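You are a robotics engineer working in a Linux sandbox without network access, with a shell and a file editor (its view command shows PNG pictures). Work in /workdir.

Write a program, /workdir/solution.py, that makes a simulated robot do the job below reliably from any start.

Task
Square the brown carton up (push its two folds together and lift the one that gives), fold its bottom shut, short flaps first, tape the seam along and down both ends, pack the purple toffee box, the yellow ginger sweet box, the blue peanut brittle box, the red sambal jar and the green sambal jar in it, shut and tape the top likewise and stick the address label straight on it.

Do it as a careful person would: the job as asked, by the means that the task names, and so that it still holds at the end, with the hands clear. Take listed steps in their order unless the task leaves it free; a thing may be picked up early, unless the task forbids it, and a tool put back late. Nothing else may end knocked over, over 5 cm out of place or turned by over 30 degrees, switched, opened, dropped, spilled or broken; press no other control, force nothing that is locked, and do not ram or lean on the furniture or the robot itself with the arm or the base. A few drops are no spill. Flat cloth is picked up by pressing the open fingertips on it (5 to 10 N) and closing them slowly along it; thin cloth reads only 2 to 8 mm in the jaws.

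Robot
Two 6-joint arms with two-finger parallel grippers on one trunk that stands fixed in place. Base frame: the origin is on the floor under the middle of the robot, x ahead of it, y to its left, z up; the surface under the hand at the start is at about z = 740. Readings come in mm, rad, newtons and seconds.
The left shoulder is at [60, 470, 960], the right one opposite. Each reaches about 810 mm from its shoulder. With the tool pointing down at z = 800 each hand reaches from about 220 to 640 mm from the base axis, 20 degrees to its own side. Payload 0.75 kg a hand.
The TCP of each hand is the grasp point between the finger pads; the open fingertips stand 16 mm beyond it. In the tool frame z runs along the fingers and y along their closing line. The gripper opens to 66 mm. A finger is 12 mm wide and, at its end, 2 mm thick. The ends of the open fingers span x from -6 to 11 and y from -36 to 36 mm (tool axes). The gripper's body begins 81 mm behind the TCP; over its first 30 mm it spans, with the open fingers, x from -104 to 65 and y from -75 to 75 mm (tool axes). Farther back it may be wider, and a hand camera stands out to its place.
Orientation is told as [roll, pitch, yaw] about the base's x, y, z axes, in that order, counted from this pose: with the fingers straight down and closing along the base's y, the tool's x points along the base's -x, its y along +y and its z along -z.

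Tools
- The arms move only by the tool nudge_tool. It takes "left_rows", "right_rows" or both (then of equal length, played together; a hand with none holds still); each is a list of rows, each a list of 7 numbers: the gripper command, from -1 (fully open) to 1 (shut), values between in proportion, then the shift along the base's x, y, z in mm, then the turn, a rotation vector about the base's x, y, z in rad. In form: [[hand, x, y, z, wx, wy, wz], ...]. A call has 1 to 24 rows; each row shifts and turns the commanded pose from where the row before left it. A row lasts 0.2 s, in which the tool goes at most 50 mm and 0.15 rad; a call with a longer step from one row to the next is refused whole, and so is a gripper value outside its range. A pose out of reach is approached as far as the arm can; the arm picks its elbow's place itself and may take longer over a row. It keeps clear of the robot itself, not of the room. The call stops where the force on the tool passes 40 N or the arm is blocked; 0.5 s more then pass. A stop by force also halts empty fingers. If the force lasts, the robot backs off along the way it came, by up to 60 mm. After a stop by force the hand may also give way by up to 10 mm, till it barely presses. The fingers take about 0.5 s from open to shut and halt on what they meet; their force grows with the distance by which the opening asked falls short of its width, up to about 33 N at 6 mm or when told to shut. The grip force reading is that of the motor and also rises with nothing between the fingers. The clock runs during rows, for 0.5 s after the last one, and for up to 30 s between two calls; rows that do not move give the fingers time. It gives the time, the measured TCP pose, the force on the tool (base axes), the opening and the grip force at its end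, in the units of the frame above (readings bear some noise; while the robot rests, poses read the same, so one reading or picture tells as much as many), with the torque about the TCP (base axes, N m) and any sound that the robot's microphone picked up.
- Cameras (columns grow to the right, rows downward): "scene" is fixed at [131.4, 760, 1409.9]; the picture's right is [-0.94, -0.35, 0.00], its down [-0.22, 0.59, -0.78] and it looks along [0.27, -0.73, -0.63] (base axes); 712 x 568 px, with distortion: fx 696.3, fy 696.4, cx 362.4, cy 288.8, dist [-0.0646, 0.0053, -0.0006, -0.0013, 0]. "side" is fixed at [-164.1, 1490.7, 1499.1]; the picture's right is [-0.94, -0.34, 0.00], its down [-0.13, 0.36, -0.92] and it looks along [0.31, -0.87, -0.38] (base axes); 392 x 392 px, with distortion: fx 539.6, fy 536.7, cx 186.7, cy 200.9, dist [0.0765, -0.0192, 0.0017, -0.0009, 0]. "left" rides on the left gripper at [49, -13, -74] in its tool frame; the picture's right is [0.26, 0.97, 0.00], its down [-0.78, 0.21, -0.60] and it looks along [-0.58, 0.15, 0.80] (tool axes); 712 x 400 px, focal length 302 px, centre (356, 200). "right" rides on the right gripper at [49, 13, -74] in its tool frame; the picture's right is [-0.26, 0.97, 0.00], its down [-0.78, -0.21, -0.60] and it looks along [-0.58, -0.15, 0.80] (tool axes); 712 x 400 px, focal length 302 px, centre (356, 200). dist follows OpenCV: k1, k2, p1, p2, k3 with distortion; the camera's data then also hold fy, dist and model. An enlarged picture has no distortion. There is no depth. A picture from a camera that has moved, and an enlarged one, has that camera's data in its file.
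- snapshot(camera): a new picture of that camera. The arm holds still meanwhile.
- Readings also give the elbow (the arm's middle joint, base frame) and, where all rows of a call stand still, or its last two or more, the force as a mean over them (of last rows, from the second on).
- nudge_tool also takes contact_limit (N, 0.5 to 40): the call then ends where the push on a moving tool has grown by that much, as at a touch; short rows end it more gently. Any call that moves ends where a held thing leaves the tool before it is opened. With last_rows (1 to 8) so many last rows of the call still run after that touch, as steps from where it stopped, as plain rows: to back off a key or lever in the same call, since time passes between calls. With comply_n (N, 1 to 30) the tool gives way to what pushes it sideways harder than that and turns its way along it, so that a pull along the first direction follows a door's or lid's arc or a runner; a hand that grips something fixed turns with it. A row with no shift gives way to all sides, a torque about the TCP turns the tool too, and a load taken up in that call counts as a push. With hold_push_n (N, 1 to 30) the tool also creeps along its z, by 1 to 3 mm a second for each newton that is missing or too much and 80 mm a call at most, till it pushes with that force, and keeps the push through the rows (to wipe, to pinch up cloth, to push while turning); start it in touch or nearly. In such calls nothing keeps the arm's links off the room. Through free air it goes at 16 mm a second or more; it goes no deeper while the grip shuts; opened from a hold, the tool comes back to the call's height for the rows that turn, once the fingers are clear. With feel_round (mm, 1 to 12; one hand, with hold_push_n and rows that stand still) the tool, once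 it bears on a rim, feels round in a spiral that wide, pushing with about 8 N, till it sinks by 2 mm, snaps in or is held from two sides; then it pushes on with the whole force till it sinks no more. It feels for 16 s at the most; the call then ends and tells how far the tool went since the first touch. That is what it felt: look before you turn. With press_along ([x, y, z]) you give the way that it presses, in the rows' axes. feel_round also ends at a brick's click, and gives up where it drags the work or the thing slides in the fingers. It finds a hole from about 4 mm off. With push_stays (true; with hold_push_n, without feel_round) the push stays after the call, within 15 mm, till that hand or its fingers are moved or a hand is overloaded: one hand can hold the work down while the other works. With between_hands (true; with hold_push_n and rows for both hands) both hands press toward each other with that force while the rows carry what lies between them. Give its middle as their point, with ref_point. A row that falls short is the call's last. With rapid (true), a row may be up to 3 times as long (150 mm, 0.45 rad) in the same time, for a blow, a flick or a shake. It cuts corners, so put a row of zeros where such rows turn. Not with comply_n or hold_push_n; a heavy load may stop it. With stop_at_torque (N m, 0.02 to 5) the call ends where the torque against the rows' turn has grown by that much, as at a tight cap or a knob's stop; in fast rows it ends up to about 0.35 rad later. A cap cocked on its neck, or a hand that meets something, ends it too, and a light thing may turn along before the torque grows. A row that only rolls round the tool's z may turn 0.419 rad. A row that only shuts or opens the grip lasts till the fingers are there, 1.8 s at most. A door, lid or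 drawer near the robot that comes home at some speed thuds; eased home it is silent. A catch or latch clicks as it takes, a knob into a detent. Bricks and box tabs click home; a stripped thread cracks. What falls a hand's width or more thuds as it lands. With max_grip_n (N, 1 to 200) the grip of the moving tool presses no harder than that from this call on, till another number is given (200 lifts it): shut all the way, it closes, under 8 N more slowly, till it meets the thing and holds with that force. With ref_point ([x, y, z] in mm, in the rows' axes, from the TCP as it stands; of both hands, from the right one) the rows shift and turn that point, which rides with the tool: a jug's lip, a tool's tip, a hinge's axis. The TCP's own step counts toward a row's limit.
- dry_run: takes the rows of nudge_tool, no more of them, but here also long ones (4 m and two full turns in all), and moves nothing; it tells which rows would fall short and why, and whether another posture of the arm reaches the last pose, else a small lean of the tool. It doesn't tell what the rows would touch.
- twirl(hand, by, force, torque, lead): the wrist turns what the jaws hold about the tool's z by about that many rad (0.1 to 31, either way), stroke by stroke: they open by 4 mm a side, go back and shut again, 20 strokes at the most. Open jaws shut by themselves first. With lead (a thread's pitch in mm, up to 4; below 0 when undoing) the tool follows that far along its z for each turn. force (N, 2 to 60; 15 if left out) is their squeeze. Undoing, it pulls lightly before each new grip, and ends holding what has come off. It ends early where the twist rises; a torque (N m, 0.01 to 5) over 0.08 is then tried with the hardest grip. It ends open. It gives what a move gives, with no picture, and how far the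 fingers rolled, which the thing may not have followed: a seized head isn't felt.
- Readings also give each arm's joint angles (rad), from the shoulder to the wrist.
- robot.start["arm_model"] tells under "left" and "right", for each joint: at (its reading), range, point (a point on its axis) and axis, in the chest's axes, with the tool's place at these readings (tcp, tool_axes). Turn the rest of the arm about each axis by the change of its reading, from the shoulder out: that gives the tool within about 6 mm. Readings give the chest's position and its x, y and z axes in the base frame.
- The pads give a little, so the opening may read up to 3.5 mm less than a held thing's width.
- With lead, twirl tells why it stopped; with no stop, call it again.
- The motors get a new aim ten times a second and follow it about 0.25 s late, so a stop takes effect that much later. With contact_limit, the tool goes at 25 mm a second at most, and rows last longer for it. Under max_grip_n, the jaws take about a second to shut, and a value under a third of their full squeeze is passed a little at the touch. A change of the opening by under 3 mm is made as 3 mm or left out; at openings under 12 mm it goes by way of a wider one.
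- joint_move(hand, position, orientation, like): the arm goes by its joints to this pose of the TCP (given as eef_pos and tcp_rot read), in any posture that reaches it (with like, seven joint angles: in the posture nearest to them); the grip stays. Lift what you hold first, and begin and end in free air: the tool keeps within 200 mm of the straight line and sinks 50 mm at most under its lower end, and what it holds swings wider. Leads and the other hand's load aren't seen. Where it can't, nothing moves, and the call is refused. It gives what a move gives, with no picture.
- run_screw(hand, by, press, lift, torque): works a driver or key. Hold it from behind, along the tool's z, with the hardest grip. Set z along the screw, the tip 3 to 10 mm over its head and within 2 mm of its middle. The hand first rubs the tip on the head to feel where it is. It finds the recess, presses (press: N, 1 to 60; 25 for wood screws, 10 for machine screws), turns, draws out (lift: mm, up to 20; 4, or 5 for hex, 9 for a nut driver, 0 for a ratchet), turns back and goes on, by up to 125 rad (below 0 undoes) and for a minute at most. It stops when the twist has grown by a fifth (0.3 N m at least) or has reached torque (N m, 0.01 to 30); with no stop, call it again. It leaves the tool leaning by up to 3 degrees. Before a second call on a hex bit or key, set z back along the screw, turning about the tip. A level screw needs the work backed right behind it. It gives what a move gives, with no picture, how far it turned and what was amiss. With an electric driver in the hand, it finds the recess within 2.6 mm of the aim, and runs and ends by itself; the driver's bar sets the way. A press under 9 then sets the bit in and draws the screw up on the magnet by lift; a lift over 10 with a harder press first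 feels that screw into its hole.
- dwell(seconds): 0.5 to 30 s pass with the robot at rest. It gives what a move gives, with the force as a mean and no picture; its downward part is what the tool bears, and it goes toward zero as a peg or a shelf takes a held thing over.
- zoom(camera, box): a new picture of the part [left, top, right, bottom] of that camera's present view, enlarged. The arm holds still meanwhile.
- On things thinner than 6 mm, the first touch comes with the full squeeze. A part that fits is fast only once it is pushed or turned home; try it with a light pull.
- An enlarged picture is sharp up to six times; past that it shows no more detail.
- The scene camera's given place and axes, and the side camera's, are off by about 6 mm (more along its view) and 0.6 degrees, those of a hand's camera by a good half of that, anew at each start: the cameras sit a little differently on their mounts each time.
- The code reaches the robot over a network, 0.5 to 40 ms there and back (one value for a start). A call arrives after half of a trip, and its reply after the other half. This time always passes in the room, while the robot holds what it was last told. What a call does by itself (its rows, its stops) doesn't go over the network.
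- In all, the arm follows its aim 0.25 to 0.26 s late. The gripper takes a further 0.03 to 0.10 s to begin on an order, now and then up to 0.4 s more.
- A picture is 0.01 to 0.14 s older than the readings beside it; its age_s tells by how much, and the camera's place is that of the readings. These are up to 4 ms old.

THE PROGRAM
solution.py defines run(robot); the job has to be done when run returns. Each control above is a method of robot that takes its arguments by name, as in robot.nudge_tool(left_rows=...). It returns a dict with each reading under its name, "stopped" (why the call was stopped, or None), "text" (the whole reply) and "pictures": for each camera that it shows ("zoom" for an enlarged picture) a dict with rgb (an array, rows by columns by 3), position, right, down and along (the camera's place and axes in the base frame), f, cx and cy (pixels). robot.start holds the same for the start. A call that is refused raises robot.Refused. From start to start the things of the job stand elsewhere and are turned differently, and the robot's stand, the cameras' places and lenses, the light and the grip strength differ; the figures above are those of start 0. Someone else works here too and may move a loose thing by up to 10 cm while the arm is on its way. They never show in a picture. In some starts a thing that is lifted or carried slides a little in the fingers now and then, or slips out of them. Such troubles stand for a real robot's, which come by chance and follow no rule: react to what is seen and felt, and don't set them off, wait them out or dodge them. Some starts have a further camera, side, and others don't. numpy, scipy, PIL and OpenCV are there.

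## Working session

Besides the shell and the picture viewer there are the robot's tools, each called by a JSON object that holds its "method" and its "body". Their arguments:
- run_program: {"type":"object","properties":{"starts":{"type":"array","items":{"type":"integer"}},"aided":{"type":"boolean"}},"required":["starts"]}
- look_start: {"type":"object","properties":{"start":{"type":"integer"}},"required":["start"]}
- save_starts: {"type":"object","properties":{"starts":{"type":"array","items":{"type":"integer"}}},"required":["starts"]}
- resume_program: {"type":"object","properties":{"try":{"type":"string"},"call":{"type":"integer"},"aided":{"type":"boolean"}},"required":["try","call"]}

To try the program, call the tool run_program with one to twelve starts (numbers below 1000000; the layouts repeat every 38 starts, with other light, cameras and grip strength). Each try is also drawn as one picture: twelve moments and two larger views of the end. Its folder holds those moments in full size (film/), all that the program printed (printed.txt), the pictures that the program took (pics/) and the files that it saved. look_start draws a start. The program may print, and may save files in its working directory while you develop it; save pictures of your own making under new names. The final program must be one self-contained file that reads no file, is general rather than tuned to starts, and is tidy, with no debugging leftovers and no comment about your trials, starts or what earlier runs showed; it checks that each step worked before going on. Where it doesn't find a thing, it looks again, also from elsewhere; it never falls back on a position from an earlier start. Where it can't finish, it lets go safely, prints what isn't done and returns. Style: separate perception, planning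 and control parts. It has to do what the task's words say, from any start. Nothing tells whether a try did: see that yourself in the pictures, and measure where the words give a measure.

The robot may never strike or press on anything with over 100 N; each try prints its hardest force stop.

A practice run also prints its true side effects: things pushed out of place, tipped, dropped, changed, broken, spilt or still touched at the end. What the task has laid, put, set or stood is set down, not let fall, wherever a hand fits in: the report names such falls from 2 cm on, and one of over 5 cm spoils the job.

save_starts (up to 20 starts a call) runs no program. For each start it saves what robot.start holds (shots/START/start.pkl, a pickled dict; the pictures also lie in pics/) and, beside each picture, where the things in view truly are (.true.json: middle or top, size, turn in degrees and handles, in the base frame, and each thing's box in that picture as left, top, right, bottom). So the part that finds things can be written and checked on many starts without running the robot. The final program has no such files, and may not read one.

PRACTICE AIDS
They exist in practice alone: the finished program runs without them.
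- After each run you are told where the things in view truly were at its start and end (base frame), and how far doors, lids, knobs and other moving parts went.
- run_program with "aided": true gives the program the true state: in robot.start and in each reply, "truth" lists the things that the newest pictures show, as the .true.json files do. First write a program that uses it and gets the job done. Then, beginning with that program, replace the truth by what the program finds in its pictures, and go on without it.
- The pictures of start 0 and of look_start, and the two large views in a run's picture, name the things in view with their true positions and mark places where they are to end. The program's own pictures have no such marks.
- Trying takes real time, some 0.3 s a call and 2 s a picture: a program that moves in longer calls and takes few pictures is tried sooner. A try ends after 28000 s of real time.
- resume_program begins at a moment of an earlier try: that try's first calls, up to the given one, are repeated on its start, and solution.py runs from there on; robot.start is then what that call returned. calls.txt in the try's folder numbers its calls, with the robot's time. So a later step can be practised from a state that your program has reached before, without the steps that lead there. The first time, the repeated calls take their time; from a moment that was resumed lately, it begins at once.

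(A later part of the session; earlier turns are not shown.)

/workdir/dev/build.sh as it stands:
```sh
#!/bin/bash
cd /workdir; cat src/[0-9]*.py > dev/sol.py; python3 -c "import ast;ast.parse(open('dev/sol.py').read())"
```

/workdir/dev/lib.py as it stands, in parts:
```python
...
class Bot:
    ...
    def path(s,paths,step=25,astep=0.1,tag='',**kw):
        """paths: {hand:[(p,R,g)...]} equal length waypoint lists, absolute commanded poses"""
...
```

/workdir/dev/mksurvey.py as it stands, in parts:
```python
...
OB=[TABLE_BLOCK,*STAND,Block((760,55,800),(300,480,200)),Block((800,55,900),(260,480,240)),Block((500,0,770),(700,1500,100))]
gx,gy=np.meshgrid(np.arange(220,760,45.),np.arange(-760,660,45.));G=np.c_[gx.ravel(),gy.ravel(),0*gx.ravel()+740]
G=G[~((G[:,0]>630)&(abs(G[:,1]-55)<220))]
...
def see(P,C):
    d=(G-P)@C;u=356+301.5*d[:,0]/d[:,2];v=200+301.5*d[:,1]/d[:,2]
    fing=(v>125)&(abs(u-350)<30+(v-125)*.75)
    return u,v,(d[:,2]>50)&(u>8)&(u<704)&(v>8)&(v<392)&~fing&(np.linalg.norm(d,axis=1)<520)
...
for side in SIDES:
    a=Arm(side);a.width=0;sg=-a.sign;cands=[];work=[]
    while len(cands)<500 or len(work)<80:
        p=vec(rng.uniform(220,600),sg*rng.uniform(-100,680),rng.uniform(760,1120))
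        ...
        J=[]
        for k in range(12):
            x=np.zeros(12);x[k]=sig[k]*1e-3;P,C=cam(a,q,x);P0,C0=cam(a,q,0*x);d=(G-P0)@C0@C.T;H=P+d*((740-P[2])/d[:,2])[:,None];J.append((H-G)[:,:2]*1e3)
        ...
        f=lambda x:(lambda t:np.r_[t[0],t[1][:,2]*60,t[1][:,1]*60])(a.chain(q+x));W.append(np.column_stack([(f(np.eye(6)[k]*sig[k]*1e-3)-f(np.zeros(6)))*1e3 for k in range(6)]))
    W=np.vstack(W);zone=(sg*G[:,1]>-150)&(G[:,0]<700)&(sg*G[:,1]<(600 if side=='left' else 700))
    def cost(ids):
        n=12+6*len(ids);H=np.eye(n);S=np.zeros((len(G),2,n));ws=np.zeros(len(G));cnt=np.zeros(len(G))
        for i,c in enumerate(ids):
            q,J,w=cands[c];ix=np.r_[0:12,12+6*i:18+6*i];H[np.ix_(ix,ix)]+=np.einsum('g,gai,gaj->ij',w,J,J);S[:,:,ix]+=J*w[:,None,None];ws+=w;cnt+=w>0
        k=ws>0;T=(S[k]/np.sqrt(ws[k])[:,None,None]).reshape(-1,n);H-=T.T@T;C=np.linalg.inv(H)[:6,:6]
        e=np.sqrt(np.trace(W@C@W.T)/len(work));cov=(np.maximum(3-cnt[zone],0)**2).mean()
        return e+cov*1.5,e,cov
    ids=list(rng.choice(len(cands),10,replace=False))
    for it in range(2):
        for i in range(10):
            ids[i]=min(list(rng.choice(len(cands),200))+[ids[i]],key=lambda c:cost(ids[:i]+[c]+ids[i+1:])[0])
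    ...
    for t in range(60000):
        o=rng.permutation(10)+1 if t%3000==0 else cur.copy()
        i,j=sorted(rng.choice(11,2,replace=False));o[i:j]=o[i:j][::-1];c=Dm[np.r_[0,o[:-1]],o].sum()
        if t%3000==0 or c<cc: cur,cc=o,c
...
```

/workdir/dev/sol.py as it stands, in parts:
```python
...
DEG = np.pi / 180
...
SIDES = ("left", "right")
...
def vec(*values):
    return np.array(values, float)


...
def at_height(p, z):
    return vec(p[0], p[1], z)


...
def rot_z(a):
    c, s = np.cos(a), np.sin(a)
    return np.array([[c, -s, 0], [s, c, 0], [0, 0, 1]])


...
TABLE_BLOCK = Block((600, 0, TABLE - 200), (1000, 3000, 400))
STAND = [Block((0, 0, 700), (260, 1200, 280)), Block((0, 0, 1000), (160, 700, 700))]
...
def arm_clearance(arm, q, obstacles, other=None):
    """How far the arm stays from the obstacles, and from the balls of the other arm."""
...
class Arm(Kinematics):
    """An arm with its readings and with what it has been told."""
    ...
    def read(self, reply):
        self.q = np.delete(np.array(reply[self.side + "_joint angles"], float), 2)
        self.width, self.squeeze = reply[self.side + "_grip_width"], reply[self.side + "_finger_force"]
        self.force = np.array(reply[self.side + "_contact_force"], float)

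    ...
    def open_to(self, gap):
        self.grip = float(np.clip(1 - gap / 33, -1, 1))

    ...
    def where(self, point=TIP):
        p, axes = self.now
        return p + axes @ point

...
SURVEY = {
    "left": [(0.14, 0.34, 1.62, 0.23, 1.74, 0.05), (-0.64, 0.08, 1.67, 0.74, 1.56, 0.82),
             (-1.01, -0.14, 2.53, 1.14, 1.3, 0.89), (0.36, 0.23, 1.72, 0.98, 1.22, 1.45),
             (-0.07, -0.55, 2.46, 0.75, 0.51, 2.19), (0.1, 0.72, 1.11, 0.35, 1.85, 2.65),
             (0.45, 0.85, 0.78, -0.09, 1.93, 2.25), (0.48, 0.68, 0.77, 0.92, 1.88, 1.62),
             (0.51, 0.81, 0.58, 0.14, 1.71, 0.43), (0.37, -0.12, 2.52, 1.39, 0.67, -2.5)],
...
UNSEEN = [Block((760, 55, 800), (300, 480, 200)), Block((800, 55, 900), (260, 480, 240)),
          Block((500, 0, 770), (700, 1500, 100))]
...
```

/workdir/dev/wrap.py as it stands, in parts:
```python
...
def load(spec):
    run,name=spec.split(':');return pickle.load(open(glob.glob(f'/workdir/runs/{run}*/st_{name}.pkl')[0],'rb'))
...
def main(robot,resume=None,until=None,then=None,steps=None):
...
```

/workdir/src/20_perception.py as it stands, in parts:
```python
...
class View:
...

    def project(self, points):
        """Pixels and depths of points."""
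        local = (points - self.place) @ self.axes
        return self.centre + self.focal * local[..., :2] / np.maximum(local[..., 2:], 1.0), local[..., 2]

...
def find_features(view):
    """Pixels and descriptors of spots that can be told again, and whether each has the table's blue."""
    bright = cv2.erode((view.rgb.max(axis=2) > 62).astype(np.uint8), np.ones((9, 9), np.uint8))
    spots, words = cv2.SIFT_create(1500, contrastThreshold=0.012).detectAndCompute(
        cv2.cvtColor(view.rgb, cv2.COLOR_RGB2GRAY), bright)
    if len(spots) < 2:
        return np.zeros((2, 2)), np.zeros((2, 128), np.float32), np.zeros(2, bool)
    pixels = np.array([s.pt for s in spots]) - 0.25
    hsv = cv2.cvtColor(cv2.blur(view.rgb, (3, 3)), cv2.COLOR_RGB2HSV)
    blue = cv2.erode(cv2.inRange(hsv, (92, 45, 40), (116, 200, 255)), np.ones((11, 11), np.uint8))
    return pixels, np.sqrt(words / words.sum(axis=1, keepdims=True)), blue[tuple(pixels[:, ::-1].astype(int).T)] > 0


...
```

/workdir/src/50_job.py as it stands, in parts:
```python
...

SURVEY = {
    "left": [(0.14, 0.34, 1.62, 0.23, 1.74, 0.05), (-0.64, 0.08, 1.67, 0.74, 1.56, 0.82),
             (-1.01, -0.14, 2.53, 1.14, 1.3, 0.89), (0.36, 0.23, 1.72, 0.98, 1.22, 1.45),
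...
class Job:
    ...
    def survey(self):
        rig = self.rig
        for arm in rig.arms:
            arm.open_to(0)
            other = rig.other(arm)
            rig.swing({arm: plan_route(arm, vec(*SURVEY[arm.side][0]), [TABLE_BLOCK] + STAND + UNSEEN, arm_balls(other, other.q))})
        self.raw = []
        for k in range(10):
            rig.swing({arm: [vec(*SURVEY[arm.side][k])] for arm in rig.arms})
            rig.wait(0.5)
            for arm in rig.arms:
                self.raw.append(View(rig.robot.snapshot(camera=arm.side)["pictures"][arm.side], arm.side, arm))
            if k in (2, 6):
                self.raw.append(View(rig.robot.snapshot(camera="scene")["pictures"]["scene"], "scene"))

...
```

View /workdir/dev/v.png

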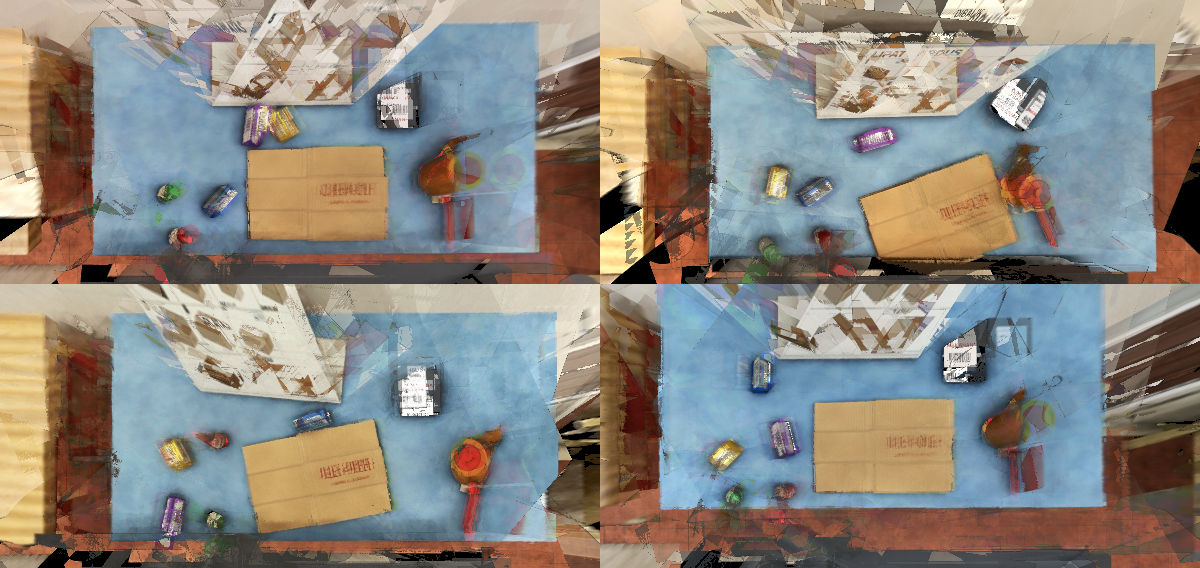

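```bash
cd /workdir/dev; cat > t1.py <<'E'
from wrap import *
rng=np.random.default_rng(0);R={}
def samp(v,P):
    uv,d=v.project(P);H,W=v.rgb.shape[:2];k=(d>50)&(uv[:,0]>0)&(uv[:,0]<W-1)&(uv[:,1]>0)&(uv[:,1]<H-1);u=np.round(uv[k]).astype(int);return v.rgb[u[:,1],u[:,0]]
for s in (0,3,5,9,12,13,26,36):
    V,T,_=pickle.load(open(f'sv{s}.pkl','rb'))
    def top(n,sx,sy,z,rim=0):
        p=rng.uniform(-.5,.5,(200,2))*(sx,sy)
        if rim: p[:,0]=np.sign(p[:,0])*(sx/2-rng.uniform(2,5,200));p[:,1]*=.8
        return at_height(T[n]['centre'],z)+np.c_[p,0*p[:,0]]@rot_z(T[n]['yaw']*DEG).T
    S=dict(table=np.c_[rng.uniform(300,700,300),rng.choice([-1,1],300)*rng.uniform(400,500,300),[740]*300],card=top('brown carton',200,240,750),purple=top('purple toffee box',105,48,772,1),yellow=top('yellow ginger sweet box',85,50,770,1),blue=top('blue peanut brittle box',95,45,775,1),red=top('red sambal jar',30,30,800),green=top('green sambal jar',30,30,800),white=top('address label',60,100,815))
    g=T['red tape gun'];G=rot_z(g['yaw']*DEG);a=rng.uniform(0,6.3,200)
    S['roll']=at_height(g['centre'],795)+(vec(30,7.5,0)+48*np.c_[np.cos(a),np.sin(a),0*a])@G.T;S['handle']=at_height(g['centre'],780)+np.c_[rng.uniform(-140,-50,200),[-17]*200,[0]*200]@G.T
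    for src in ('left','right','scene'):
        row=[]
        for n,P in S.items():
            c=np.vstack([samp(v,P) for v in V if v.source==src]);c=c[c.max(1)>50]
            if len(c)>30: h=cv2.cvtColor(c[None],cv2.COLOR_RGB2HSV)[0].astype(int);h[:,0]=np.where(h[:,0]>165,h[:,0]-180,h[:,0]);R.setdefault(n,[]).append(np.median(h,0))
for n,r in R.items(): r=np.array(r);print(n,len(r),*[np.percentile(r[:,k],[0,10,50,90,100]) for k in range(3)])
V,T,_=pickle.load(open('sv13.pkl','rb'));V2=pickle.load(open('sv36.pkl','rb'))[0]
ims=[cv2.resize(v.rgb[:,:,::-1],(534,300)) for v in (V[0],V[7],V[1],V2[0],V2[7],V2[16])]
cv2.imwrite('v.png',np.vstack([np.hstack(ims[i:i+2]) for i in (0,2,4)]))
E
python3 t1.py
```

```text
table 24 [ 21.   99.  102.  103.7 105. ] [ 48.   60.3  83.8 111.7 125. ] [127.5 159.1 182.  197.9 209. ]
card 24 [16. 17. 18. 19. 19.] [104.  106.9 118.5 131.7 141. ] [140.  161.6 196.  205.4 225. ]
purple 24 [  0.  103.3 131.5 141.4 145. ] [  0.   25.2  76.  131.2 155. ] [ 79.  128.2 176.  215.1 255. ]
yellow 24 [20. 22. 26. 30. 99.] [ 26.   32.1  84.2 153.3 210. ] [139.  168.3 227.5 252.4 254. ]
blue 24 [ 30. 102. 106. 109. 111.] [  3.   33.4  85.  164.6 191.5] [119.  153.5 192.  226.7 255. ]
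red 22 [ 0.   0.   1.   3.9 27. ] [ 44.  128.5 166.  192.2 202. ] [ 51.  186.  229.5 247.8 254. ]
green 18 [46.  53.7 60.5 64.  65. ] [ 26.   71.4 117.5 149.8 155. ] [120.  130.8 165.  190.  205. ]
white 24 [  0.    4.5  24.5  93.5 104. ] [ 0.   1.   5.  12.7 34. ] [218.  225.7 248.8 255.  255. ]
roll 24 [ 12.  13.  15.  17. 103.] [ 47.   75.6 145.2 195.9 206. ] [142.  153.7 196.  217.  231. ]
handle 24 [-1.   0.   1.   2.7  3. ] [151.  156.7 173.  199.7 214. ] [113.  143.5 188.8 210.  228. ]
```

View /workdir/dev/v.png

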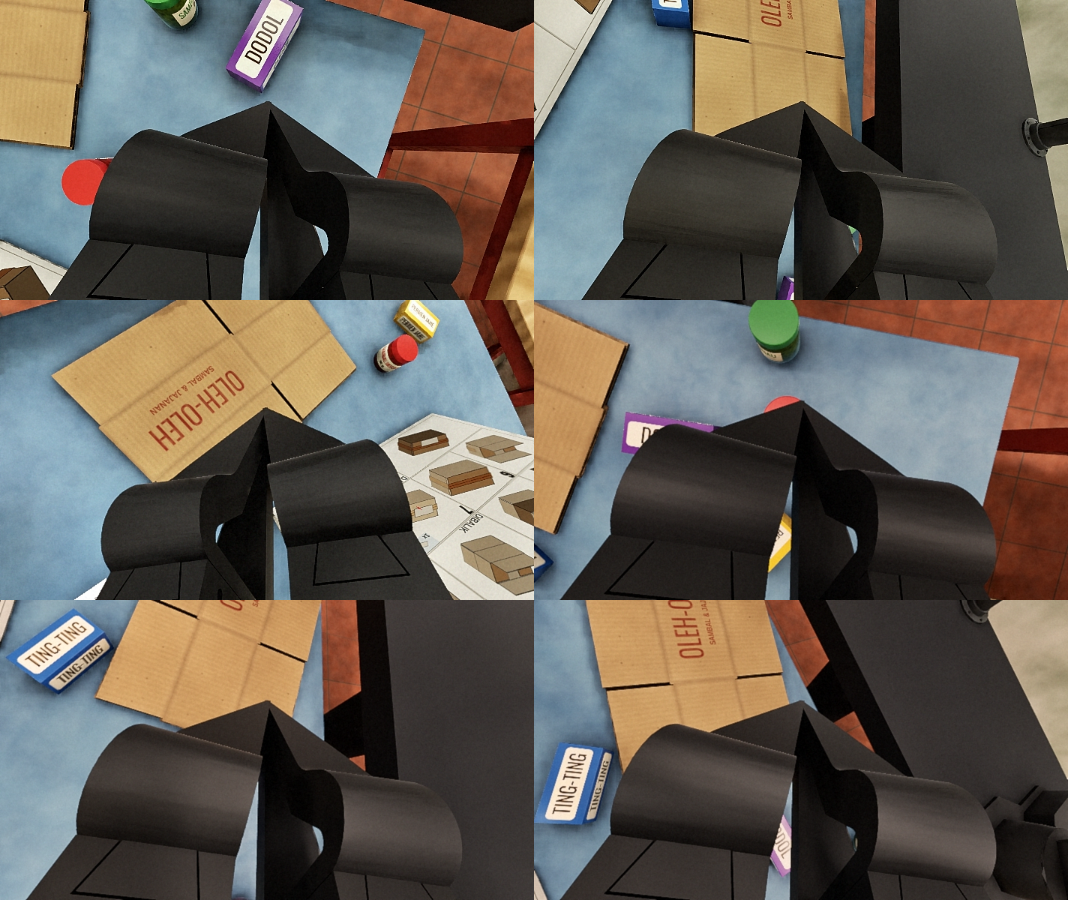

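```bash
cd /workdir/dev; python3 - <<'E'
s=open('mksurvey.py').read()
s=s.replace("fing=(v>125)&(abs(u-350)<30+(v-125)*.75)","fing=MK[np.clip(v,0,399).astype(int),np.clip(u,0,711).astype(int)]==0")
s=s.replace("a=Arm(side);a.width=0;","MK=cv2.imread('mask.png',0)[:,712*(side=='right'):][:,:712];print((MK>0).mean());a=Arm(side);a.width=66;")
s=s.replace("len(cands),10,","len(cands),12,").replace("for i in range(10)","for i in range(12)").replace("permutation(10)","permutation(12)").replace("rng.choice(11,2","rng.choice(13,2").replace("len(cands)<500","len(cands)<900")
s=s.replace("w=ok/","w=ok*np.where((G[:,1]>-300)&(G[:,1]<380)&(G[:,0]<640),1,.05)/").replace("(np.maximum(3-cnt","(np.maximum(4-cnt").replace("cov*1.5","cov*.8")
s=s.replace("np.arange(220,760,45.)","np.arange(200,780,45.)").replace("(G[:,0]<700)","(G[:,0]<(700 if side=='left' else 780))").replace("else 700))\n    def cost","else 640))\n    def cost")
open('mksurvey.py','w').write(s)
E
python3 mksurvey.py; python3 - <<'E'
import pickle,re
S=pickle.load(open('/workdir/dev/survey.pkl','rb'));t='SURVEY = {\n'
for k,Q in S.items():
    L=[str(tuple(float(x)+0. for x in q)) for q in Q];pad=' '*(len(k)+9)
    t+=f'    "{k}": ['+(',\n'+pad).join(', '.join(L[i:i+2]) for i in range(0,len(L),2))+']'+(',\n' if k=='left' else '}\n')
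s=open('/workdir/src/50_job.py').read();s=re.sub(r'SURVEY = \{.*?\]\}\n',t,s,flags=re.S).replace('range(10)','range(12)').replace('open_to(0)','open_to(66)');open('/workdir/src/50_job.py','w').write(s)
E
cat > ../solution.py <<'E'
import sys;sys.path.insert(0,'/workdir/dev')
from wrap import *
def run(robot): main(robot)
E
bash build.sh
```

```text
0.6648630617977528
left (np.float64(1.8769677855096383), np.float64(1.5844946672300684), np.float64(0.3655913978494624))
left (np.float64(1.8247646264077233), np.float64(1.5322915081281534), np.float64(0.3655913978494624))
(np.float64(13.54309537049311), array([ 4,  1,  8,  9,  5, 12, 11,  2, 10,  6,  3,  7]))
(0.43, 0.65, 1.09, 0.42, 1.88, -0.8) [423.62 217.86 951.11]
(0.24, 0.58, 1.38, 0.85, 1.26, -1.88) [512.5  212.13 925.04]
(0.37, -0.12, 2.52, 1.39, 0.67, -2.5) [309.87 242.17 913.24]
(0.28, 0.44, 1.28, -0.42, 1.88, -1.8) [458.69 436.11 998.59]
(-0.39, 0.96, 0.56, 0.21, 1.84, -1.31) [571.13 636.69 907.54]
(-0.2, 0.06, 1.66, -0.09, 1.92, -0.56) [ 329.96  541.94 1036.55]
(0.52, 0.78, 0.75, 0.38, 1.66, 1.66) [494.51 136.16 958.14]
(0.43, 0.77, 0.84, 0.93, 1.58, 1.64) [ 488.6    97.24 1002.77]
(0.0, -0.9, 2.45, 0.07, 0.91, 2.57) [ 287.92  458.97 1044.74]
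(-0.07, -0.55, 2.46, 0.75, 0.51, 2.19) [ 381.57  425.9  1021.84]
(0.39, -0.23, 2.13, 0.57, 0.56, 2.75) [ 412.77  263.07 1029.46]
(0.06, 0.39, 1.3, 0.02, 1.09, 2.82) [596.68 434.21 992.26]
0.6524051966292135
right (np.float64(2.3726086345382615), np.float64(1.5312940805476514), np.float64(1.051643192488263))
right (np.float64(2.020231491693349), np.float64(1.5807948719750389), np.float64(0.5492957746478874))
(np.float64(10.529317871082494), array([ 5,  6, 10,  3, 12,  7,  4,  1,  8,  2,  9, 11]))
(0.2, 0.13, 1.73, 0.06, 1.49, 0.39) [ 395.18 -389.87  969.05]
(0.12, -0.08, 1.97, 0.56, 1.02, 0.96) [ 420.9  -335.39  999.91]
(0.03, -0.85, 2.76, 0.71, 0.55, 2.04) [ 289.06 -395.02  971.69]
(0.48, 0.68, 1.35, 1.06, 1.67, 1.21) [ 373.01 -111.5   944.4 ]
(-0.44, 0.03, 1.95, 0.97, 1.19, 0.71) [ 460.23 -489.31 1012.98]
(-1.15, -0.11, 2.55, 0.98, 1.14, 1.01) [ 277.96 -587.92  906.61]
(0.3, 0.31, 1.86, 0.87, 1.42, -0.21) [ 348.87 -222.6   936.19]
(0.3, 0.31, 1.86, 0.87, 1.42, -0.21) [ 348.87 -222.6   936.19]
(0.38, 0.65, 0.92, 0.62, 1.62, -0.51) [ 499.35 -169.66 1000.51]
(0.37, 0.7, 0.9, 0.41, 1.63, -0.8) [ 517.61 -207.23  959.73]
(0.32, 0.39, 1.35, -0.65, 1.81, -1.86) [ 469.37 -458.1  1019.91]
(-0.46, 0.28, 2.0, 1.13, 0.97, -1.9) [ 491.67 -517.52  909.54]
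```

```bash
cd /workdir/dev; python3 - <<'E'
s=open('/workdir/src/50_job.py').read()
s=s.replace("""(0.3, 0.31, 1.86, 0.87, 1.42, -0.21), (0.3, 0.31, 1.86, 0.87, 1.42, -0.21),
              (0.38, 0.65, 0.92, 0.62, 1.62, -0.51), (0.37, 0.7, 0.9, 0.41, 1.63, -0.8),""","""(0.3, 0.31, 1.86, 0.87, 1.42, -0.21), (0.38, 0.65, 0.92, 0.62, 1.62, -0.51),
              (0.37, 0.7, 0.9, 0.41, 1.63, -0.8), (0.27, 0.93, 0.77, 0.59, 1.83, -2.13),""")
open('/workdir/src/50_job.py','w').write(s)
s=open('/workdir/src/20_perception.py').read()
s=s.replace("""    bright = cv2.erode((view.rgb.max(axis=2) > 62).astype(np.uint8), np.ones((9, 9), np.uint8))
""","""    dark = cv2.morphologyEx(view.dark().astype(np.uint8), cv2.MORPH_OPEN, np.ones((9, 9), np.uint8))
    bright = 1 - cv2.dilate(dark, np.ones((13, 13), np.uint8))
""")
s=s.replace("""    def project(self, points):""","""    def dark(self):
        \"\"\"Where the picture shows the robot or deep shade.\"\"\"
        high, low = self.rgb.max(axis=2).astype(int), self.rgb.min(axis=2)
        return (high < 45) | (high < 115) & (high - low < 22)

    def project(self, points):""")
open('/workdir/src/20_perception.py','w').write(s)
E
bash build.sh; python3 - <<'E'
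import sys;sys.path.insert(0,'/workdir/dev')
from sol import *
for h in SIDES:
    a=Arm(h);a.width=66;Q=np.array(SURVEY[h]);print(len(Q),[int(min(arm_clearance(a,q,[TABLE_BLOCK]+STAND+UNSEEN) for q in np.linspace(p,r,12))) for p,r in zip(Q,Q[1:])])
E
```

```text
12 [53, 51, 50, 61, 61, 56, 56, 58, 57, 57, 54]
12 [61, 61, 55, 56, 65, 60, 60, 66, 42, 43, 61]
```

{"method": "run_program", "body": {"starts": [0,3,9,13,26,36], "aided": true}}

```text
start 0: the program ran to its end; ended at 52 s after 52 calls; force stops 0; side effects: none; picture: runs/058_start0/film.png
truly, at the start (base frame, mm): brown carton middle [365.0, -15.0, 742.0], turned -90.0 degrees; purple toffee box middle [563.0, 90.0, 756.0], turned 173.0 degrees; brown carton inside top [320.0, -15.0, 828.0], turned -90.0 degrees; yellow ginger sweet box middle [570.0, 3.0, 755.0], turned 31.0 degrees; blue peanut brittle box middle [345.0, 196.0, 757.0], turned -42.0 degrees; red sambal jar middle [239.0, 319.0, 770.0], turned 177.0 degrees; green sambal jar middle [368.0, 352.0, 770.0], turned 102.0 degrees; address label middle [585.0, -350.0, 815.0], turned -90.0 degrees; brown carton left wall middle [365.0, 20.0, 749.0], turned to 2.0 degrees (shut 90.0, open 0.0); brown carton front bottom flap middle [271.0, -15.0, 742.0], turned to 0.0 degrees (shut 90.0, open 0.0); brown carton left bottom flap middle [275.0, 20.0, 749.0], turned to 0.0 degrees (shut 90.0, open 0.0); brown carton back wall middle [365.0, -185.0, 752.0], turned to 178.0 degrees (shut 90.0, open 0.0); brown carton back bottom flap middle [271.0, -185.0, 752.0], turned to 0.0 degrees (shut 90.0, open 0.0); brown carton front top flap middle [459.0, -15.0, 742.0], turned to 0.0 degrees (shut 90.0, open 0.0); brown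 carton left top flap middle [455.0, 20.0, 749.0], turned to 0.0 degrees (shut 90.0, open 0.0); brown carton back top flap middle [459.0, -185.0, 752.0], turned to 0.0 degrees (shut 90.0, open 0.0)
truly, at the end (base frame, mm): brown carton middle [365.0, -15.0, 742.0], turned -90.0 degrees; purple toffee box middle [563.0, 90.0, 756.0], turned 173.0 degrees; brown carton inside top [320.0, -15.0, 828.0], turned -90.0 degrees; yellow ginger sweet box middle [570.0, 3.0, 755.0], turned 31.0 degrees; blue peanut brittle box middle [345.0, 196.0, 757.0], turned -42.0 degrees; red sambal jar middle [239.0, 319.0, 770.0], turned 177.0 degrees; green sambal jar middle [368.0, 352.0, 770.0], turned 102.0 degrees; address label middle [585.0, -350.0, 815.0], turned -90.0 degrees; red tape gun middle [374.0, -471.0, 769.0], turned 2.0 degrees; label feeder middle [611.0, -350.0, 777.0], turned -90.0 degrees; brown carton back top flap middle [459.0, -185.0, 752.0], turned to 0.0 degrees (shut 90.0, open 0.0); brown carton back wall middle [365.0, -185.0, 752.0], turned to 178.0 degrees (shut 90.0, open 0.0); brown carton back bottom flap middle [271.0, -185.0, 752.0], turned to 0.0 degrees (shut 90.0, open 0.0)
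truly, parts that move: brown carton left wall turns from 90 (shut) to 0 (open) degrees: 2 at the start, 2 to 2 on the way, 2 at the end; brown carton front bottom flap turns from 90 (shut) to 0 (open) degrees: 0 at the start, 0 to 0 on the way, 0 at the end; brown carton left bottom flap turns from 90 (shut) to 0 (open) degrees: 0 at the start, 0 to 0 on the way, 0 at the end; brown carton back wall turns from 90 (shut) to 0 (open) degrees: 178 at the start, 178 to 178 on the way, 178 at the end; brown carton back bottom flap turns from 90 (shut) to 0 (open) degrees: 0 at the start, 0 to 0 on the way, 0 at the end; brown carton front top flap turns from 90 (shut) to 0 (open) degrees: 0 at the start, 0 to 0 on the way, 0 at the end; brown carton left top flap turns from 90 (shut) to 0 (open) degrees: 0 at the start, 0 to 0 on the way, 0 at the end; brown carton back top flap turns from 90 (shut) to 0 (open) degrees: 0 at the start, 0 to 0 on the way, 0 at the end

start 3: the program ran to its end; ended at 52 s after 52 calls; force stops 0; side effects: none; picture: runs/058_start3/film.png
truly, at the start (base frame, mm): brown carton middle [414.0, -7.0, 742.0], turned -85.0 degrees; purple toffee box middle [335.0, 192.0, 756.0], turned -92.0 degrees; brown carton inside top [370.0, -11.0, 828.0], turned -85.0 degrees; yellow ginger sweet box middle [447.0, 317.0, 755.0], turned -151.0 degrees; blue peanut brittle box middle [524.0, 213.0, 757.0], turned 12.0 degrees; red sambal jar middle [260.0, 163.0, 770.0], turned -19.0 degrees; green sambal jar middle [258.0, 315.0, 770.0], turned 127.0 degrees; address label middle [623.0, -304.0, 815.0], turned -113.0 degrees; brown carton front bottom flap middle [321.0, -16.0, 742.0], turned to 0.0 degrees (shut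 90.0, open 0.0); brown carton left bottom flap middle [321.0, 20.0, 749.0], turned to 0.0 degrees (shut 90.0, open 0.0); brown carton back bottom flap middle [337.0, -185.0, 752.0], turned to 0.0 degrees (shut 90.0, open 0.0); brown carton left wall middle [411.0, 28.0, 749.0], turned to 2.0 degrees (shut 90.0, open 0.0); brown carton back wall middle [430.0, -176.0, 752.0], turned to 178.0 degrees (shut 90.0, open 0.0); brown carton right bottom flap middle [344.0, -219.0, 745.0], turned to -0.0 degrees (shut 90.0, open 0.0); brown carton right wall middle [433.0, -211.0, 745.0], turned to 2.0 degrees (shut 90.0, open 0.0); brown carton front top flap middle [507.0, 2.0, 742.0], turned to 0.0 degrees (shut 90.0, open 0.0)
truly, at the end (base frame, mm): brown carton middle [414.0, -7.0, 742.0], turned -85.0 degrees; purple toffee box middle [335.0, 192.0, 756.0], turned -92.0 degrees; brown carton inside top [370.0, -11.0, 828.0], turned -85.0 degrees; yellow ginger sweet box middle [447.0, 317.0, 755.0], turned -151.0 degrees; blue peanut brittle box middle [524.0, 213.0, 757.0], turned 12.0 degrees; red sambal jar middle [260.0, 163.0, 770.0], turned -19.0 degrees; green sambal jar middle [258.0, 315.0, 770.0], turned 127.0 degrees; address label middle [623.0, -304.0, 815.0], turned -113.0 degrees; red tape gun middle [457.0, -500.0, 769.0], turned 9.0 degrees; label feeder middle [647.0, -314.0, 777.0], turned -113.0 degrees; brown carton right wall middle [433.0, -211.0, 745.0], turned to 2.0 degrees (shut 90.0, open 0.0); brown carton right top flap middle [523.0, -202.0, 745.0], turned to -0.0 degrees (shut 90.0, open 0.0); brown carton right bottom flap middle [344.0, -219.0, 745.0], turned to -0.0 degrees (shut 90.0, open 0.0); brown carton back wall middle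 [430.0, -176.0, 752.0], turned to 178.0 degrees (shut 90.0, open 0.0); brown carton back top flap middle [524.0, -167.0, 752.0], turned to 0.0 degrees (shut 90.0, open 0.0); brown carton back bottom flap middle [337.0, -185.0, 752.0], turned to 0.0 degrees (shut 90.0, open 0.0)
truly, parts that move: brown carton front bottom flap turns from 90 (shut) to 0 (open) degrees: 0 at the start, 0 to 0 on the way, 0 at the end; brown carton left bottom flap turns from 90 (shut) to 0 (open) degrees: 0 at the start, 0 to 0 on the way, 0 at the end; brown carton back bottom flap turns from 90 (shut) to 0 (open) degrees: 0 at the start, 0 to 0 on the way, 0 at the end; brown carton left wall turns from 90 (shut) to 0 (open) degrees: 2 at the start, 2 to 2 on the way, 2 at the end; brown carton back wall turns from 90 (shut) to 0 (open) degrees: 178 at the start, 178 to 178 on the way, 178 at the end; brown carton right bottom flap turns from 90 (shut) to 0 (open) degrees: -0 at the start, -0 to -0 on the way, -0 at the end; brown carton right wall turns from 90 (shut) to 0 (open) degrees: 2 at the start, 2 to 2 on the way, 2 at the end; brown carton front top flap turns from 90 (shut) to 0 (open) degrees: 0 at the start, 0 to 0 on the way, 0 at the end

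start 9: the program ran to its end; ended at 52 s after 52 calls; force stops 0; side effects: none; picture: runs/058_start9/film.png
truly, at the start (base frame, mm): brown carton middle [270.0, -83.0, 742.0], turned -71.0 degrees; purple toffee box middle [532.0, 26.0, 756.0], turned 106.0 degrees; brown carton inside top [228.0, -98.0, 828.0], turned -71.0 degrees; yellow ginger sweet box middle [412.0, 319.0, 755.0], turned 168.0 degrees; blue peanut brittle box middle [379.0, 209.0, 757.0], turned -57.0 degrees; red sambal jar middle [245.0, 184.0, 770.0], turned -107.0 degrees; green sambal jar middle [218.0, 349.0, 770.0], turned -147.0 degrees; address label middle [611.0, -388.0, 815.0], turned -126.0 degrees; brown carton left wall middle [258.0, -50.0, 749.0], turned to 2.0 degrees (shut 90.0, open 0.0); brown carton left bottom flap middle [173.0, -79.0, 749.0], turned to 0.0 degrees (shut 90.0, open 0.0); brown carton left top flap middle [343.0, -21.0, 749.0], turned to 0.0 degrees (shut 90.0, open 0.0); brown carton front bottom flap middle [181.0, -114.0, 742.0], turned to 0.0 degrees (shut 90.0, open 0.0); brown carton front top flap middle [358.0, -53.0, 742.0], turned to 0.0 degrees (shut 90.0, open 0.0); brown carton back wall middle [325.0, -244.0, 752.0], turned to 178.0 degrees (shut 90.0, open 0.0); brown carton back bottom flap middle [236.0, -275.0, 752.0], turned to 0.0 degrees (shut 90.0, open 0.0); brown carton back top flap middle [414.0, -213.0, 752.0], turned to 0.0 degrees (shut 90.0, open 0.0)
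truly, at the end (base frame, mm): brown carton middle [270.0, -83.0, 742.0], turned -71.0 degrees; purple toffee box middle [532.0, 26.0, 756.0], turned 106.0 degrees; brown carton inside top [228.0, -98.0, 828.0], turned -71.0 degrees; yellow ginger sweet box middle [412.0, 319.0, 755.0], turned 168.0 degrees; blue peanut brittle box middle [379.0, 209.0, 757.0], turned -57.0 degrees; red sambal jar middle [245.0, 184.0, 770.0], turned -107.0 degrees; green sambal jar middle [218.0, 349.0, 770.0], turned -147.0 degrees; address label middle [611.0, -388.0, 815.0], turned -126.0 degrees; red tape gun middle [355.0, -433.0, 769.0], turned 23.0 degrees; label feeder middle [632.0, -403.0, 777.0], turned -126.0 degrees; brown carton back top flap middle [414.0, -213.0, 752.0], turned to 0.0 degrees (shut 90.0, open 0.0); brown carton back wall middle [325.0, -244.0, 752.0], turned to 178.0 degrees (shut 90.0, open 0.0); brown carton back bottom flap middle [236.0, -275.0, 752.0], turned to 0.0 degrees (shut 90.0, open 0.0)
truly, parts that move: brown carton left wall turns from 90 (shut) to 0 (open) degrees: 2 at the start, 2 to 2 on the way, 2 at the end; brown carton left bottom flap turns from 90 (shut) to 0 (open) degrees: 0 at the start, 0 to 0 on the way, 0 at the end; brown carton left top flap turns from 90 (shut) to 0 (open) degrees: 0 at the start, 0 to 0 on the way, 0 at the end; brown carton front bottom flap turns from 90 (shut) to 0 (open) degrees: 0 at the start, 0 to 0 on the way, 0 at the end; brown carton front top flap turns from 90 (shut) to 0 (open) degrees: 0 at the start, 0 to 0 on the way, 0 at the end; brown carton back wall turns from 90 (shut) to 0 (open) degrees: 178 at the start, 178 to 178 on the way, 178 at the end; brown carton back bottom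 flap turns from 90 (shut) to 0 (open) degrees: 0 at the start, 0 to 0 on the way, 0 at the end; brown carton back top flap turns from 90 (shut) to 0 (open) degrees: 0 at the start, 0 to 0 on the way, 0 at the end

start 13: the program ran to its end; ended at 51 s after 52 calls; force stops 0; side effects: none; picture: runs/058_start13/film.png
truly, at the start (base frame, mm): brown carton middle [359.0, -17.0, 742.0], turned -79.0 degrees; purple toffee box middle [266.0, 333.0, 756.0], turned 169.0 degrees; brown carton inside top [316.0, -26.0, 828.0], turned -79.0 degrees; yellow ginger sweet box middle [445.0, 317.0, 755.0], turned 28.0 degrees; blue peanut brittle box middle [545.0, -91.0, 757.0], turned -72.0 degrees; red sambal jar middle [485.0, 196.0, 770.0], turned 5.0 degrees; green sambal jar middle [251.0, 209.0, 770.0], turned -152.0 degrees; address label middle [588.0, -410.0, 815.0], turned -89.0 degrees; red tape gun middle [367.0, -561.0, 769.0], turned -12.0 degrees; brown carton left top flap middle [441.0, 34.0, 749.0], turned to 0.0 degrees (shut 90.0, open 0.0); brown carton left wall middle [353.0, 17.0, 749.0], turned to 2.0 degrees (shut 90.0, open 0.0); brown carton front top flap middle [452.0, 0.0, 742.0], turned to 0.0 degrees (shut 90.0, open 0.0); brown carton left bottom flap middle [264.0, 0.0, 749.0], turned to 0.0 degrees (shut 90.0, open 0.0); brown carton front bottom flap middle [267.0, -35.0, 742.0], turned to 0.0 degrees (shut 90.0, open 0.0); carton leaflet middle [714.0, 31.0, 873.0], turned -95.0 degrees; label feeder middle [614.0, -409.0, 777.0], turned -89.0 degrees
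truly, at the end (base frame, mm): brown carton middle [359.0, -17.0, 742.0], turned -79.0 degrees; purple toffee box middle [266.0, 333.0, 756.0], turned 169.0 degrees; brown carton inside top [316.0, -26.0, 828.0], turned -79.0 degrees; yellow ginger sweet box middle [445.0, 317.0, 755.0], turned 28.0 degrees; blue peanut brittle box middle [545.0, -91.0, 757.0], turned -72.0 degrees; red sambal jar middle [485.0, 196.0, 770.0], turned 5.0 degrees; green sambal jar middle [251.0, 209.0, 770.0], turned -152.0 degrees; address label middle [588.0, -410.0, 815.0], turned -89.0 degrees; red tape gun middle [367.0, -561.0, 769.0], turned -12.0 degrees; label feeder middle [614.0, -409.0, 777.0], turned -89.0 degrees; brown carton back wall middle [392.0, -184.0, 752.0], turned to 178.0 degrees (shut 90.0, open 0.0); brown carton back top flap middle [484.0, -166.0, 752.0], turned to 0.0 degrees (shut 90.0, open 0.0); brown carton back bottom flap middle [299.0, -202.0, 752.0], turned to 0.0 degrees (shut 90.0, open 0.0); carton leaflet middle [714.0, 31.0, 873.0], turned -95.0 degrees
truly, parts that move: brown carton left top flap turns from 90 (shut) to 0 (open) degrees: 0 at the start, 0 to 0 on the way, 0 at the end; brown carton left wall turns from 90 (shut) to 0 (open) degrees: 2 at the start, 2 to 2 on the way, 2 at the end; brown carton front top flap turns from 90 (shut) to 0 (open) degrees: 0 at the start, 0 to 0 on the way, 0 at the end; brown carton left bottom flap turns from 90 (shut) to 0 (open) degrees: 0 at the start, 0 to 0 on the way, 0 at the end; brown carton front bottom flap turns from 90 (shut) to 0 (open) degrees: 0 at the start, 0 to 0 on the way, 0 at the end; brown carton back wall turns from 90 (shut) to 0 (open) degrees: 178 at the start,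 178 to 178 on the way, 178 at the end; brown carton back bottom flap turns from 90 (shut) to 0 (open) degrees: 0 at the start, 0 to 0 on the way, 0 at the end; brown carton back top flap turns from 90 (shut) to 0 (open) degrees: 0 at the start, 0 to 0 on the way, 0 at the end

start 26: the program ran to its end; ended at 52 s after 52 calls; force stops 0; side effects: none; picture: runs/058_start26/film.png
truly, at the start (base frame, mm): brown carton middle [465.0, 85.0, 742.0], turned -90.0 degrees; purple toffee box middle [489.0, 298.0, 756.0], turned -166.0 degrees; brown carton inside top [420.0, 85.0, 828.0], turned -90.0 degrees; yellow ginger sweet box middle [442.0, 471.0, 755.0], turned 134.0 degrees; blue peanut brittle box middle [679.0, 365.0, 757.0], turned 179.0 degrees; red sambal jar middle [332.0, 299.0, 770.0], turned 37.0 degrees; green sambal jar middle [319.0, 446.0, 770.0], turned -176.0 degrees; address label middle [685.0, -250.0, 815.0], turned -90.0 degrees; brown carton back bottom flap middle [371.0, -85.0, 752.0], turned to 0.0 degrees (shut 90.0, open 0.0); brown carton front bottom flap middle [371.0, 85.0, 742.0], turned to 0.0 degrees (shut 90.0, open 0.0); brown carton left bottom flap middle [375.0, 120.0, 749.0], turned to 0.0 degrees (shut 90.0, open 0.0); brown carton back wall middle [465.0, -85.0, 752.0], turned to 178.0 degrees (shut 90.0, open 0.0); brown carton left wall middle [465.0, 120.0, 749.0], turned to 2.0 degrees (shut 90.0, open 0.0); brown carton back top flap middle [559.0, -85.0, 752.0], turned to 0.0 degrees (shut 90.0, open 0.0); brown carton front top flap middle [559.0, 85.0, 742.0], turned to 0.0 degrees (shut 90.0, open 0.0); brown carton left top flap middle [555.0, 120.0, 749.0], turned to 0.0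 degrees (shut 90.0, open 0.0)
truly, at the end (base frame, mm): brown carton middle [465.0, 85.0, 742.0], turned -90.0 degrees; purple toffee box middle [489.0, 298.0, 756.0], turned -166.0 degrees; brown carton inside top [420.0, 85.0, 828.0], turned -90.0 degrees; yellow ginger sweet box middle [442.0, 471.0, 755.0], turned 134.0 degrees; blue peanut brittle box middle [679.0, 365.0, 757.0], turned 179.0 degrees; red sambal jar middle [332.0, 299.0, 770.0], turned 37.0 degrees; green sambal jar middle [319.0, 446.0, 770.0], turned -176.0 degrees; address label middle [685.0, -250.0, 815.0], turned -90.0 degrees; red tape gun middle [474.0, -371.0, 769.0], turned 2.0 degrees; label feeder middle [711.0, -250.0, 777.0], turned -90.0 degrees; brown carton left top flap middle [555.0, 120.0, 749.0], turned to 0.0 degrees (shut 90.0, open 0.0); brown carton left wall middle [465.0, 120.0, 749.0], turned to 2.0 degrees (shut 90.0, open 0.0); brown carton front top flap middle [559.0, 85.0, 742.0], turned to 0.0 degrees (shut 90.0, open 0.0); carton leaflet middle [829.0, 100.0, 873.0], turned -90.0 degrees; brown carton right top flap middle [555.0, -120.0, 745.0], turned to -0.0 degrees (shut 90.0, open 0.0); brown carton left bottom flap middle [375.0, 120.0, 749.0], turned to 0.0 degrees (shut 90.0, open 0.0)
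truly, parts that move: brown carton back bottom flap turns from 90 (shut) to 0 (open) degrees: 0 at the start, 0 to 0 on the way, 0 at the end; brown carton front bottom flap turns from 90 (shut) to 0 (open) degrees: 0 at the start, 0 to 0 on the way, 0 at the end; brown carton left bottom flap turns from 90 (shut) to 0 (open) degrees: 0 at the start, 0 to 0 on the way, 0 at the end; brown carton back wall turns from 90 (shut) to 0 (open) degrees: 178 at the start, 178 to 178 on the way, 178 at the end; brown carton left wall turns from 90 (shut) to 0 (open) degrees: 2 at the start, 2 to 2 on the way, 2 at the end; brown carton back top flap turns from 90 (shut) to 0 (open) degrees: 0 at the start, 0 to 0 on the way, 0 at the end; brown carton front top flap turns from 90 (shut) to 0 (open) degrees: 0 at the start, 0 to 0 on the way, 0 at the end; brown carton left top flap turns from 90 (shut) to 0 (open) degrees: 0 at the start, 0 to 0 on the way, 0 at the end

start 36: the program ran to its end; ended at 54 s after 52 calls; force stops 0; side effects: none; picture: runs/058_start36/film.png
truly, at the start (base frame, mm): brown carton middle [413.0, -6.0, 742.0], turned -103.0 degrees; purple toffee box middle [412.0, 224.0, 756.0], turned 92.0 degrees; brown carton inside top [369.0, 4.0, 828.0], turned -103.0 degrees; yellow ginger sweet box middle [521.0, 357.0, 755.0], turned -32.0 degrees; blue peanut brittle box middle [604.0, 27.0, 757.0], turned -124.0 degrees; red sambal jar middle [366.0, 360.0, 770.0], turned -142.0 degrees; green sambal jar middle [269.0, 328.0, 770.0], turned 25.0 degrees; address label middle [618.0, -253.0, 815.0], turned -85.0 degrees; brown carton back bottom flap middle [283.0, -151.0, 752.0], turned to 0.0 degrees (shut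 90.0, open 0.0); brown carton back wall middle [375.0, -172.0, 752.0], turned to 178.0 degrees (shut 90.0, open 0.0); brown carton front bottom flap middle [321.0, 15.0, 742.0], turned to 0.0 degrees (shut 90.0, open 0.0); brown carton left bottom flap middle [333.0, 48.0, 749.0], turned to 0.0 degrees (shut 90.0, open 0.0); brown carton back top flap middle [466.0, -193.0, 752.0], turned to 0.0 degrees (shut 90.0, open 0.0); brown carton left wall middle [420.0, 28.0, 749.0], turned to 2.0 degrees (shut 90.0, open 0.0); brown carton front top flap middle [504.0, -27.0, 742.0], turned to 0.0 degrees (shut 90.0, open 0.0); brown carton left top flap middle [508.0, 8.0, 749.0], turned to 0.0 degrees (shut 90.0, open 0.0)
truly, at the end (base frame, mm): brown carton middle [413.0, -6.0, 742.0], turned -103.0 degrees; purple toffee box middle [412.0, 224.0, 756.0], turned 92.0 degrees; brown carton inside top [369.0, 4.0, 828.0], turned -103.0 degrees; yellow ginger sweet box middle [521.0, 357.0, 755.0], turned -32.0 degrees; blue peanut brittle box middle [604.0, 27.0, 757.0], turned -124.0 degrees; red sambal jar middle [366.0, 360.0, 770.0], turned -142.0 degrees; green sambal jar middle [269.0, 328.0, 770.0], turned 25.0 degrees; address label middle [618.0, -253.0, 815.0], turned -85.0 degrees; red tape gun middle [439.0, -422.0, 769.0], turned 4.0 degrees; label feeder middle [644.0, -250.0, 777.0], turned -85.0 degrees; brown carton back top flap middle [466.0, -193.0, 752.0], turned to 0.0 degrees (shut 90.0, open 0.0); brown carton back wall middle [375.0, -172.0, 752.0], turned to 178.0 degrees (shut 90.0, open 0.0); brown carton back bottom flap middle [283.0, -151.0, 752.0], turned to 0.0 degrees (shut 90.0, open 0.0)
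truly, parts that move: brown carton back bottom flap turns from 90 (shut) to 0 (open) degrees: 0 at the start, 0 to 0 on the way, 0 at the end; brown carton back wall turns from 90 (shut) to 0 (open) degrees: 178 at the start, 178 to 178 on the way, 178 at the end; brown carton front bottom flap turns from 90 (shut) to 0 (open) degrees: 0 at the start, 0 to 0 on the way, 0 at the end; brown carton left bottom flap turns from 90 (shut) to 0 (open) degrees: 0 at the start, 0 to 0 on the way, 0 at the end; brown carton back top flap turns from 90 (shut) to 0 (open) degrees: 0 at the start, 0 to 0 on the way, 0 at the end; brown carton left wall turns from 90 (shut) to 0 (open) degrees: 2 at the start, 2 to 2 on the way, 2 at the end; brown carton front top flap turns from 90 (shut) to 0 (open) degrees: 0 at the start, 0 to 0 on the way, 0 at the end; brown carton left top flap turns from 90 (shut) to 0 (open) degrees: 0 at the start, 0 to 0 on the way, 0 at the end
```

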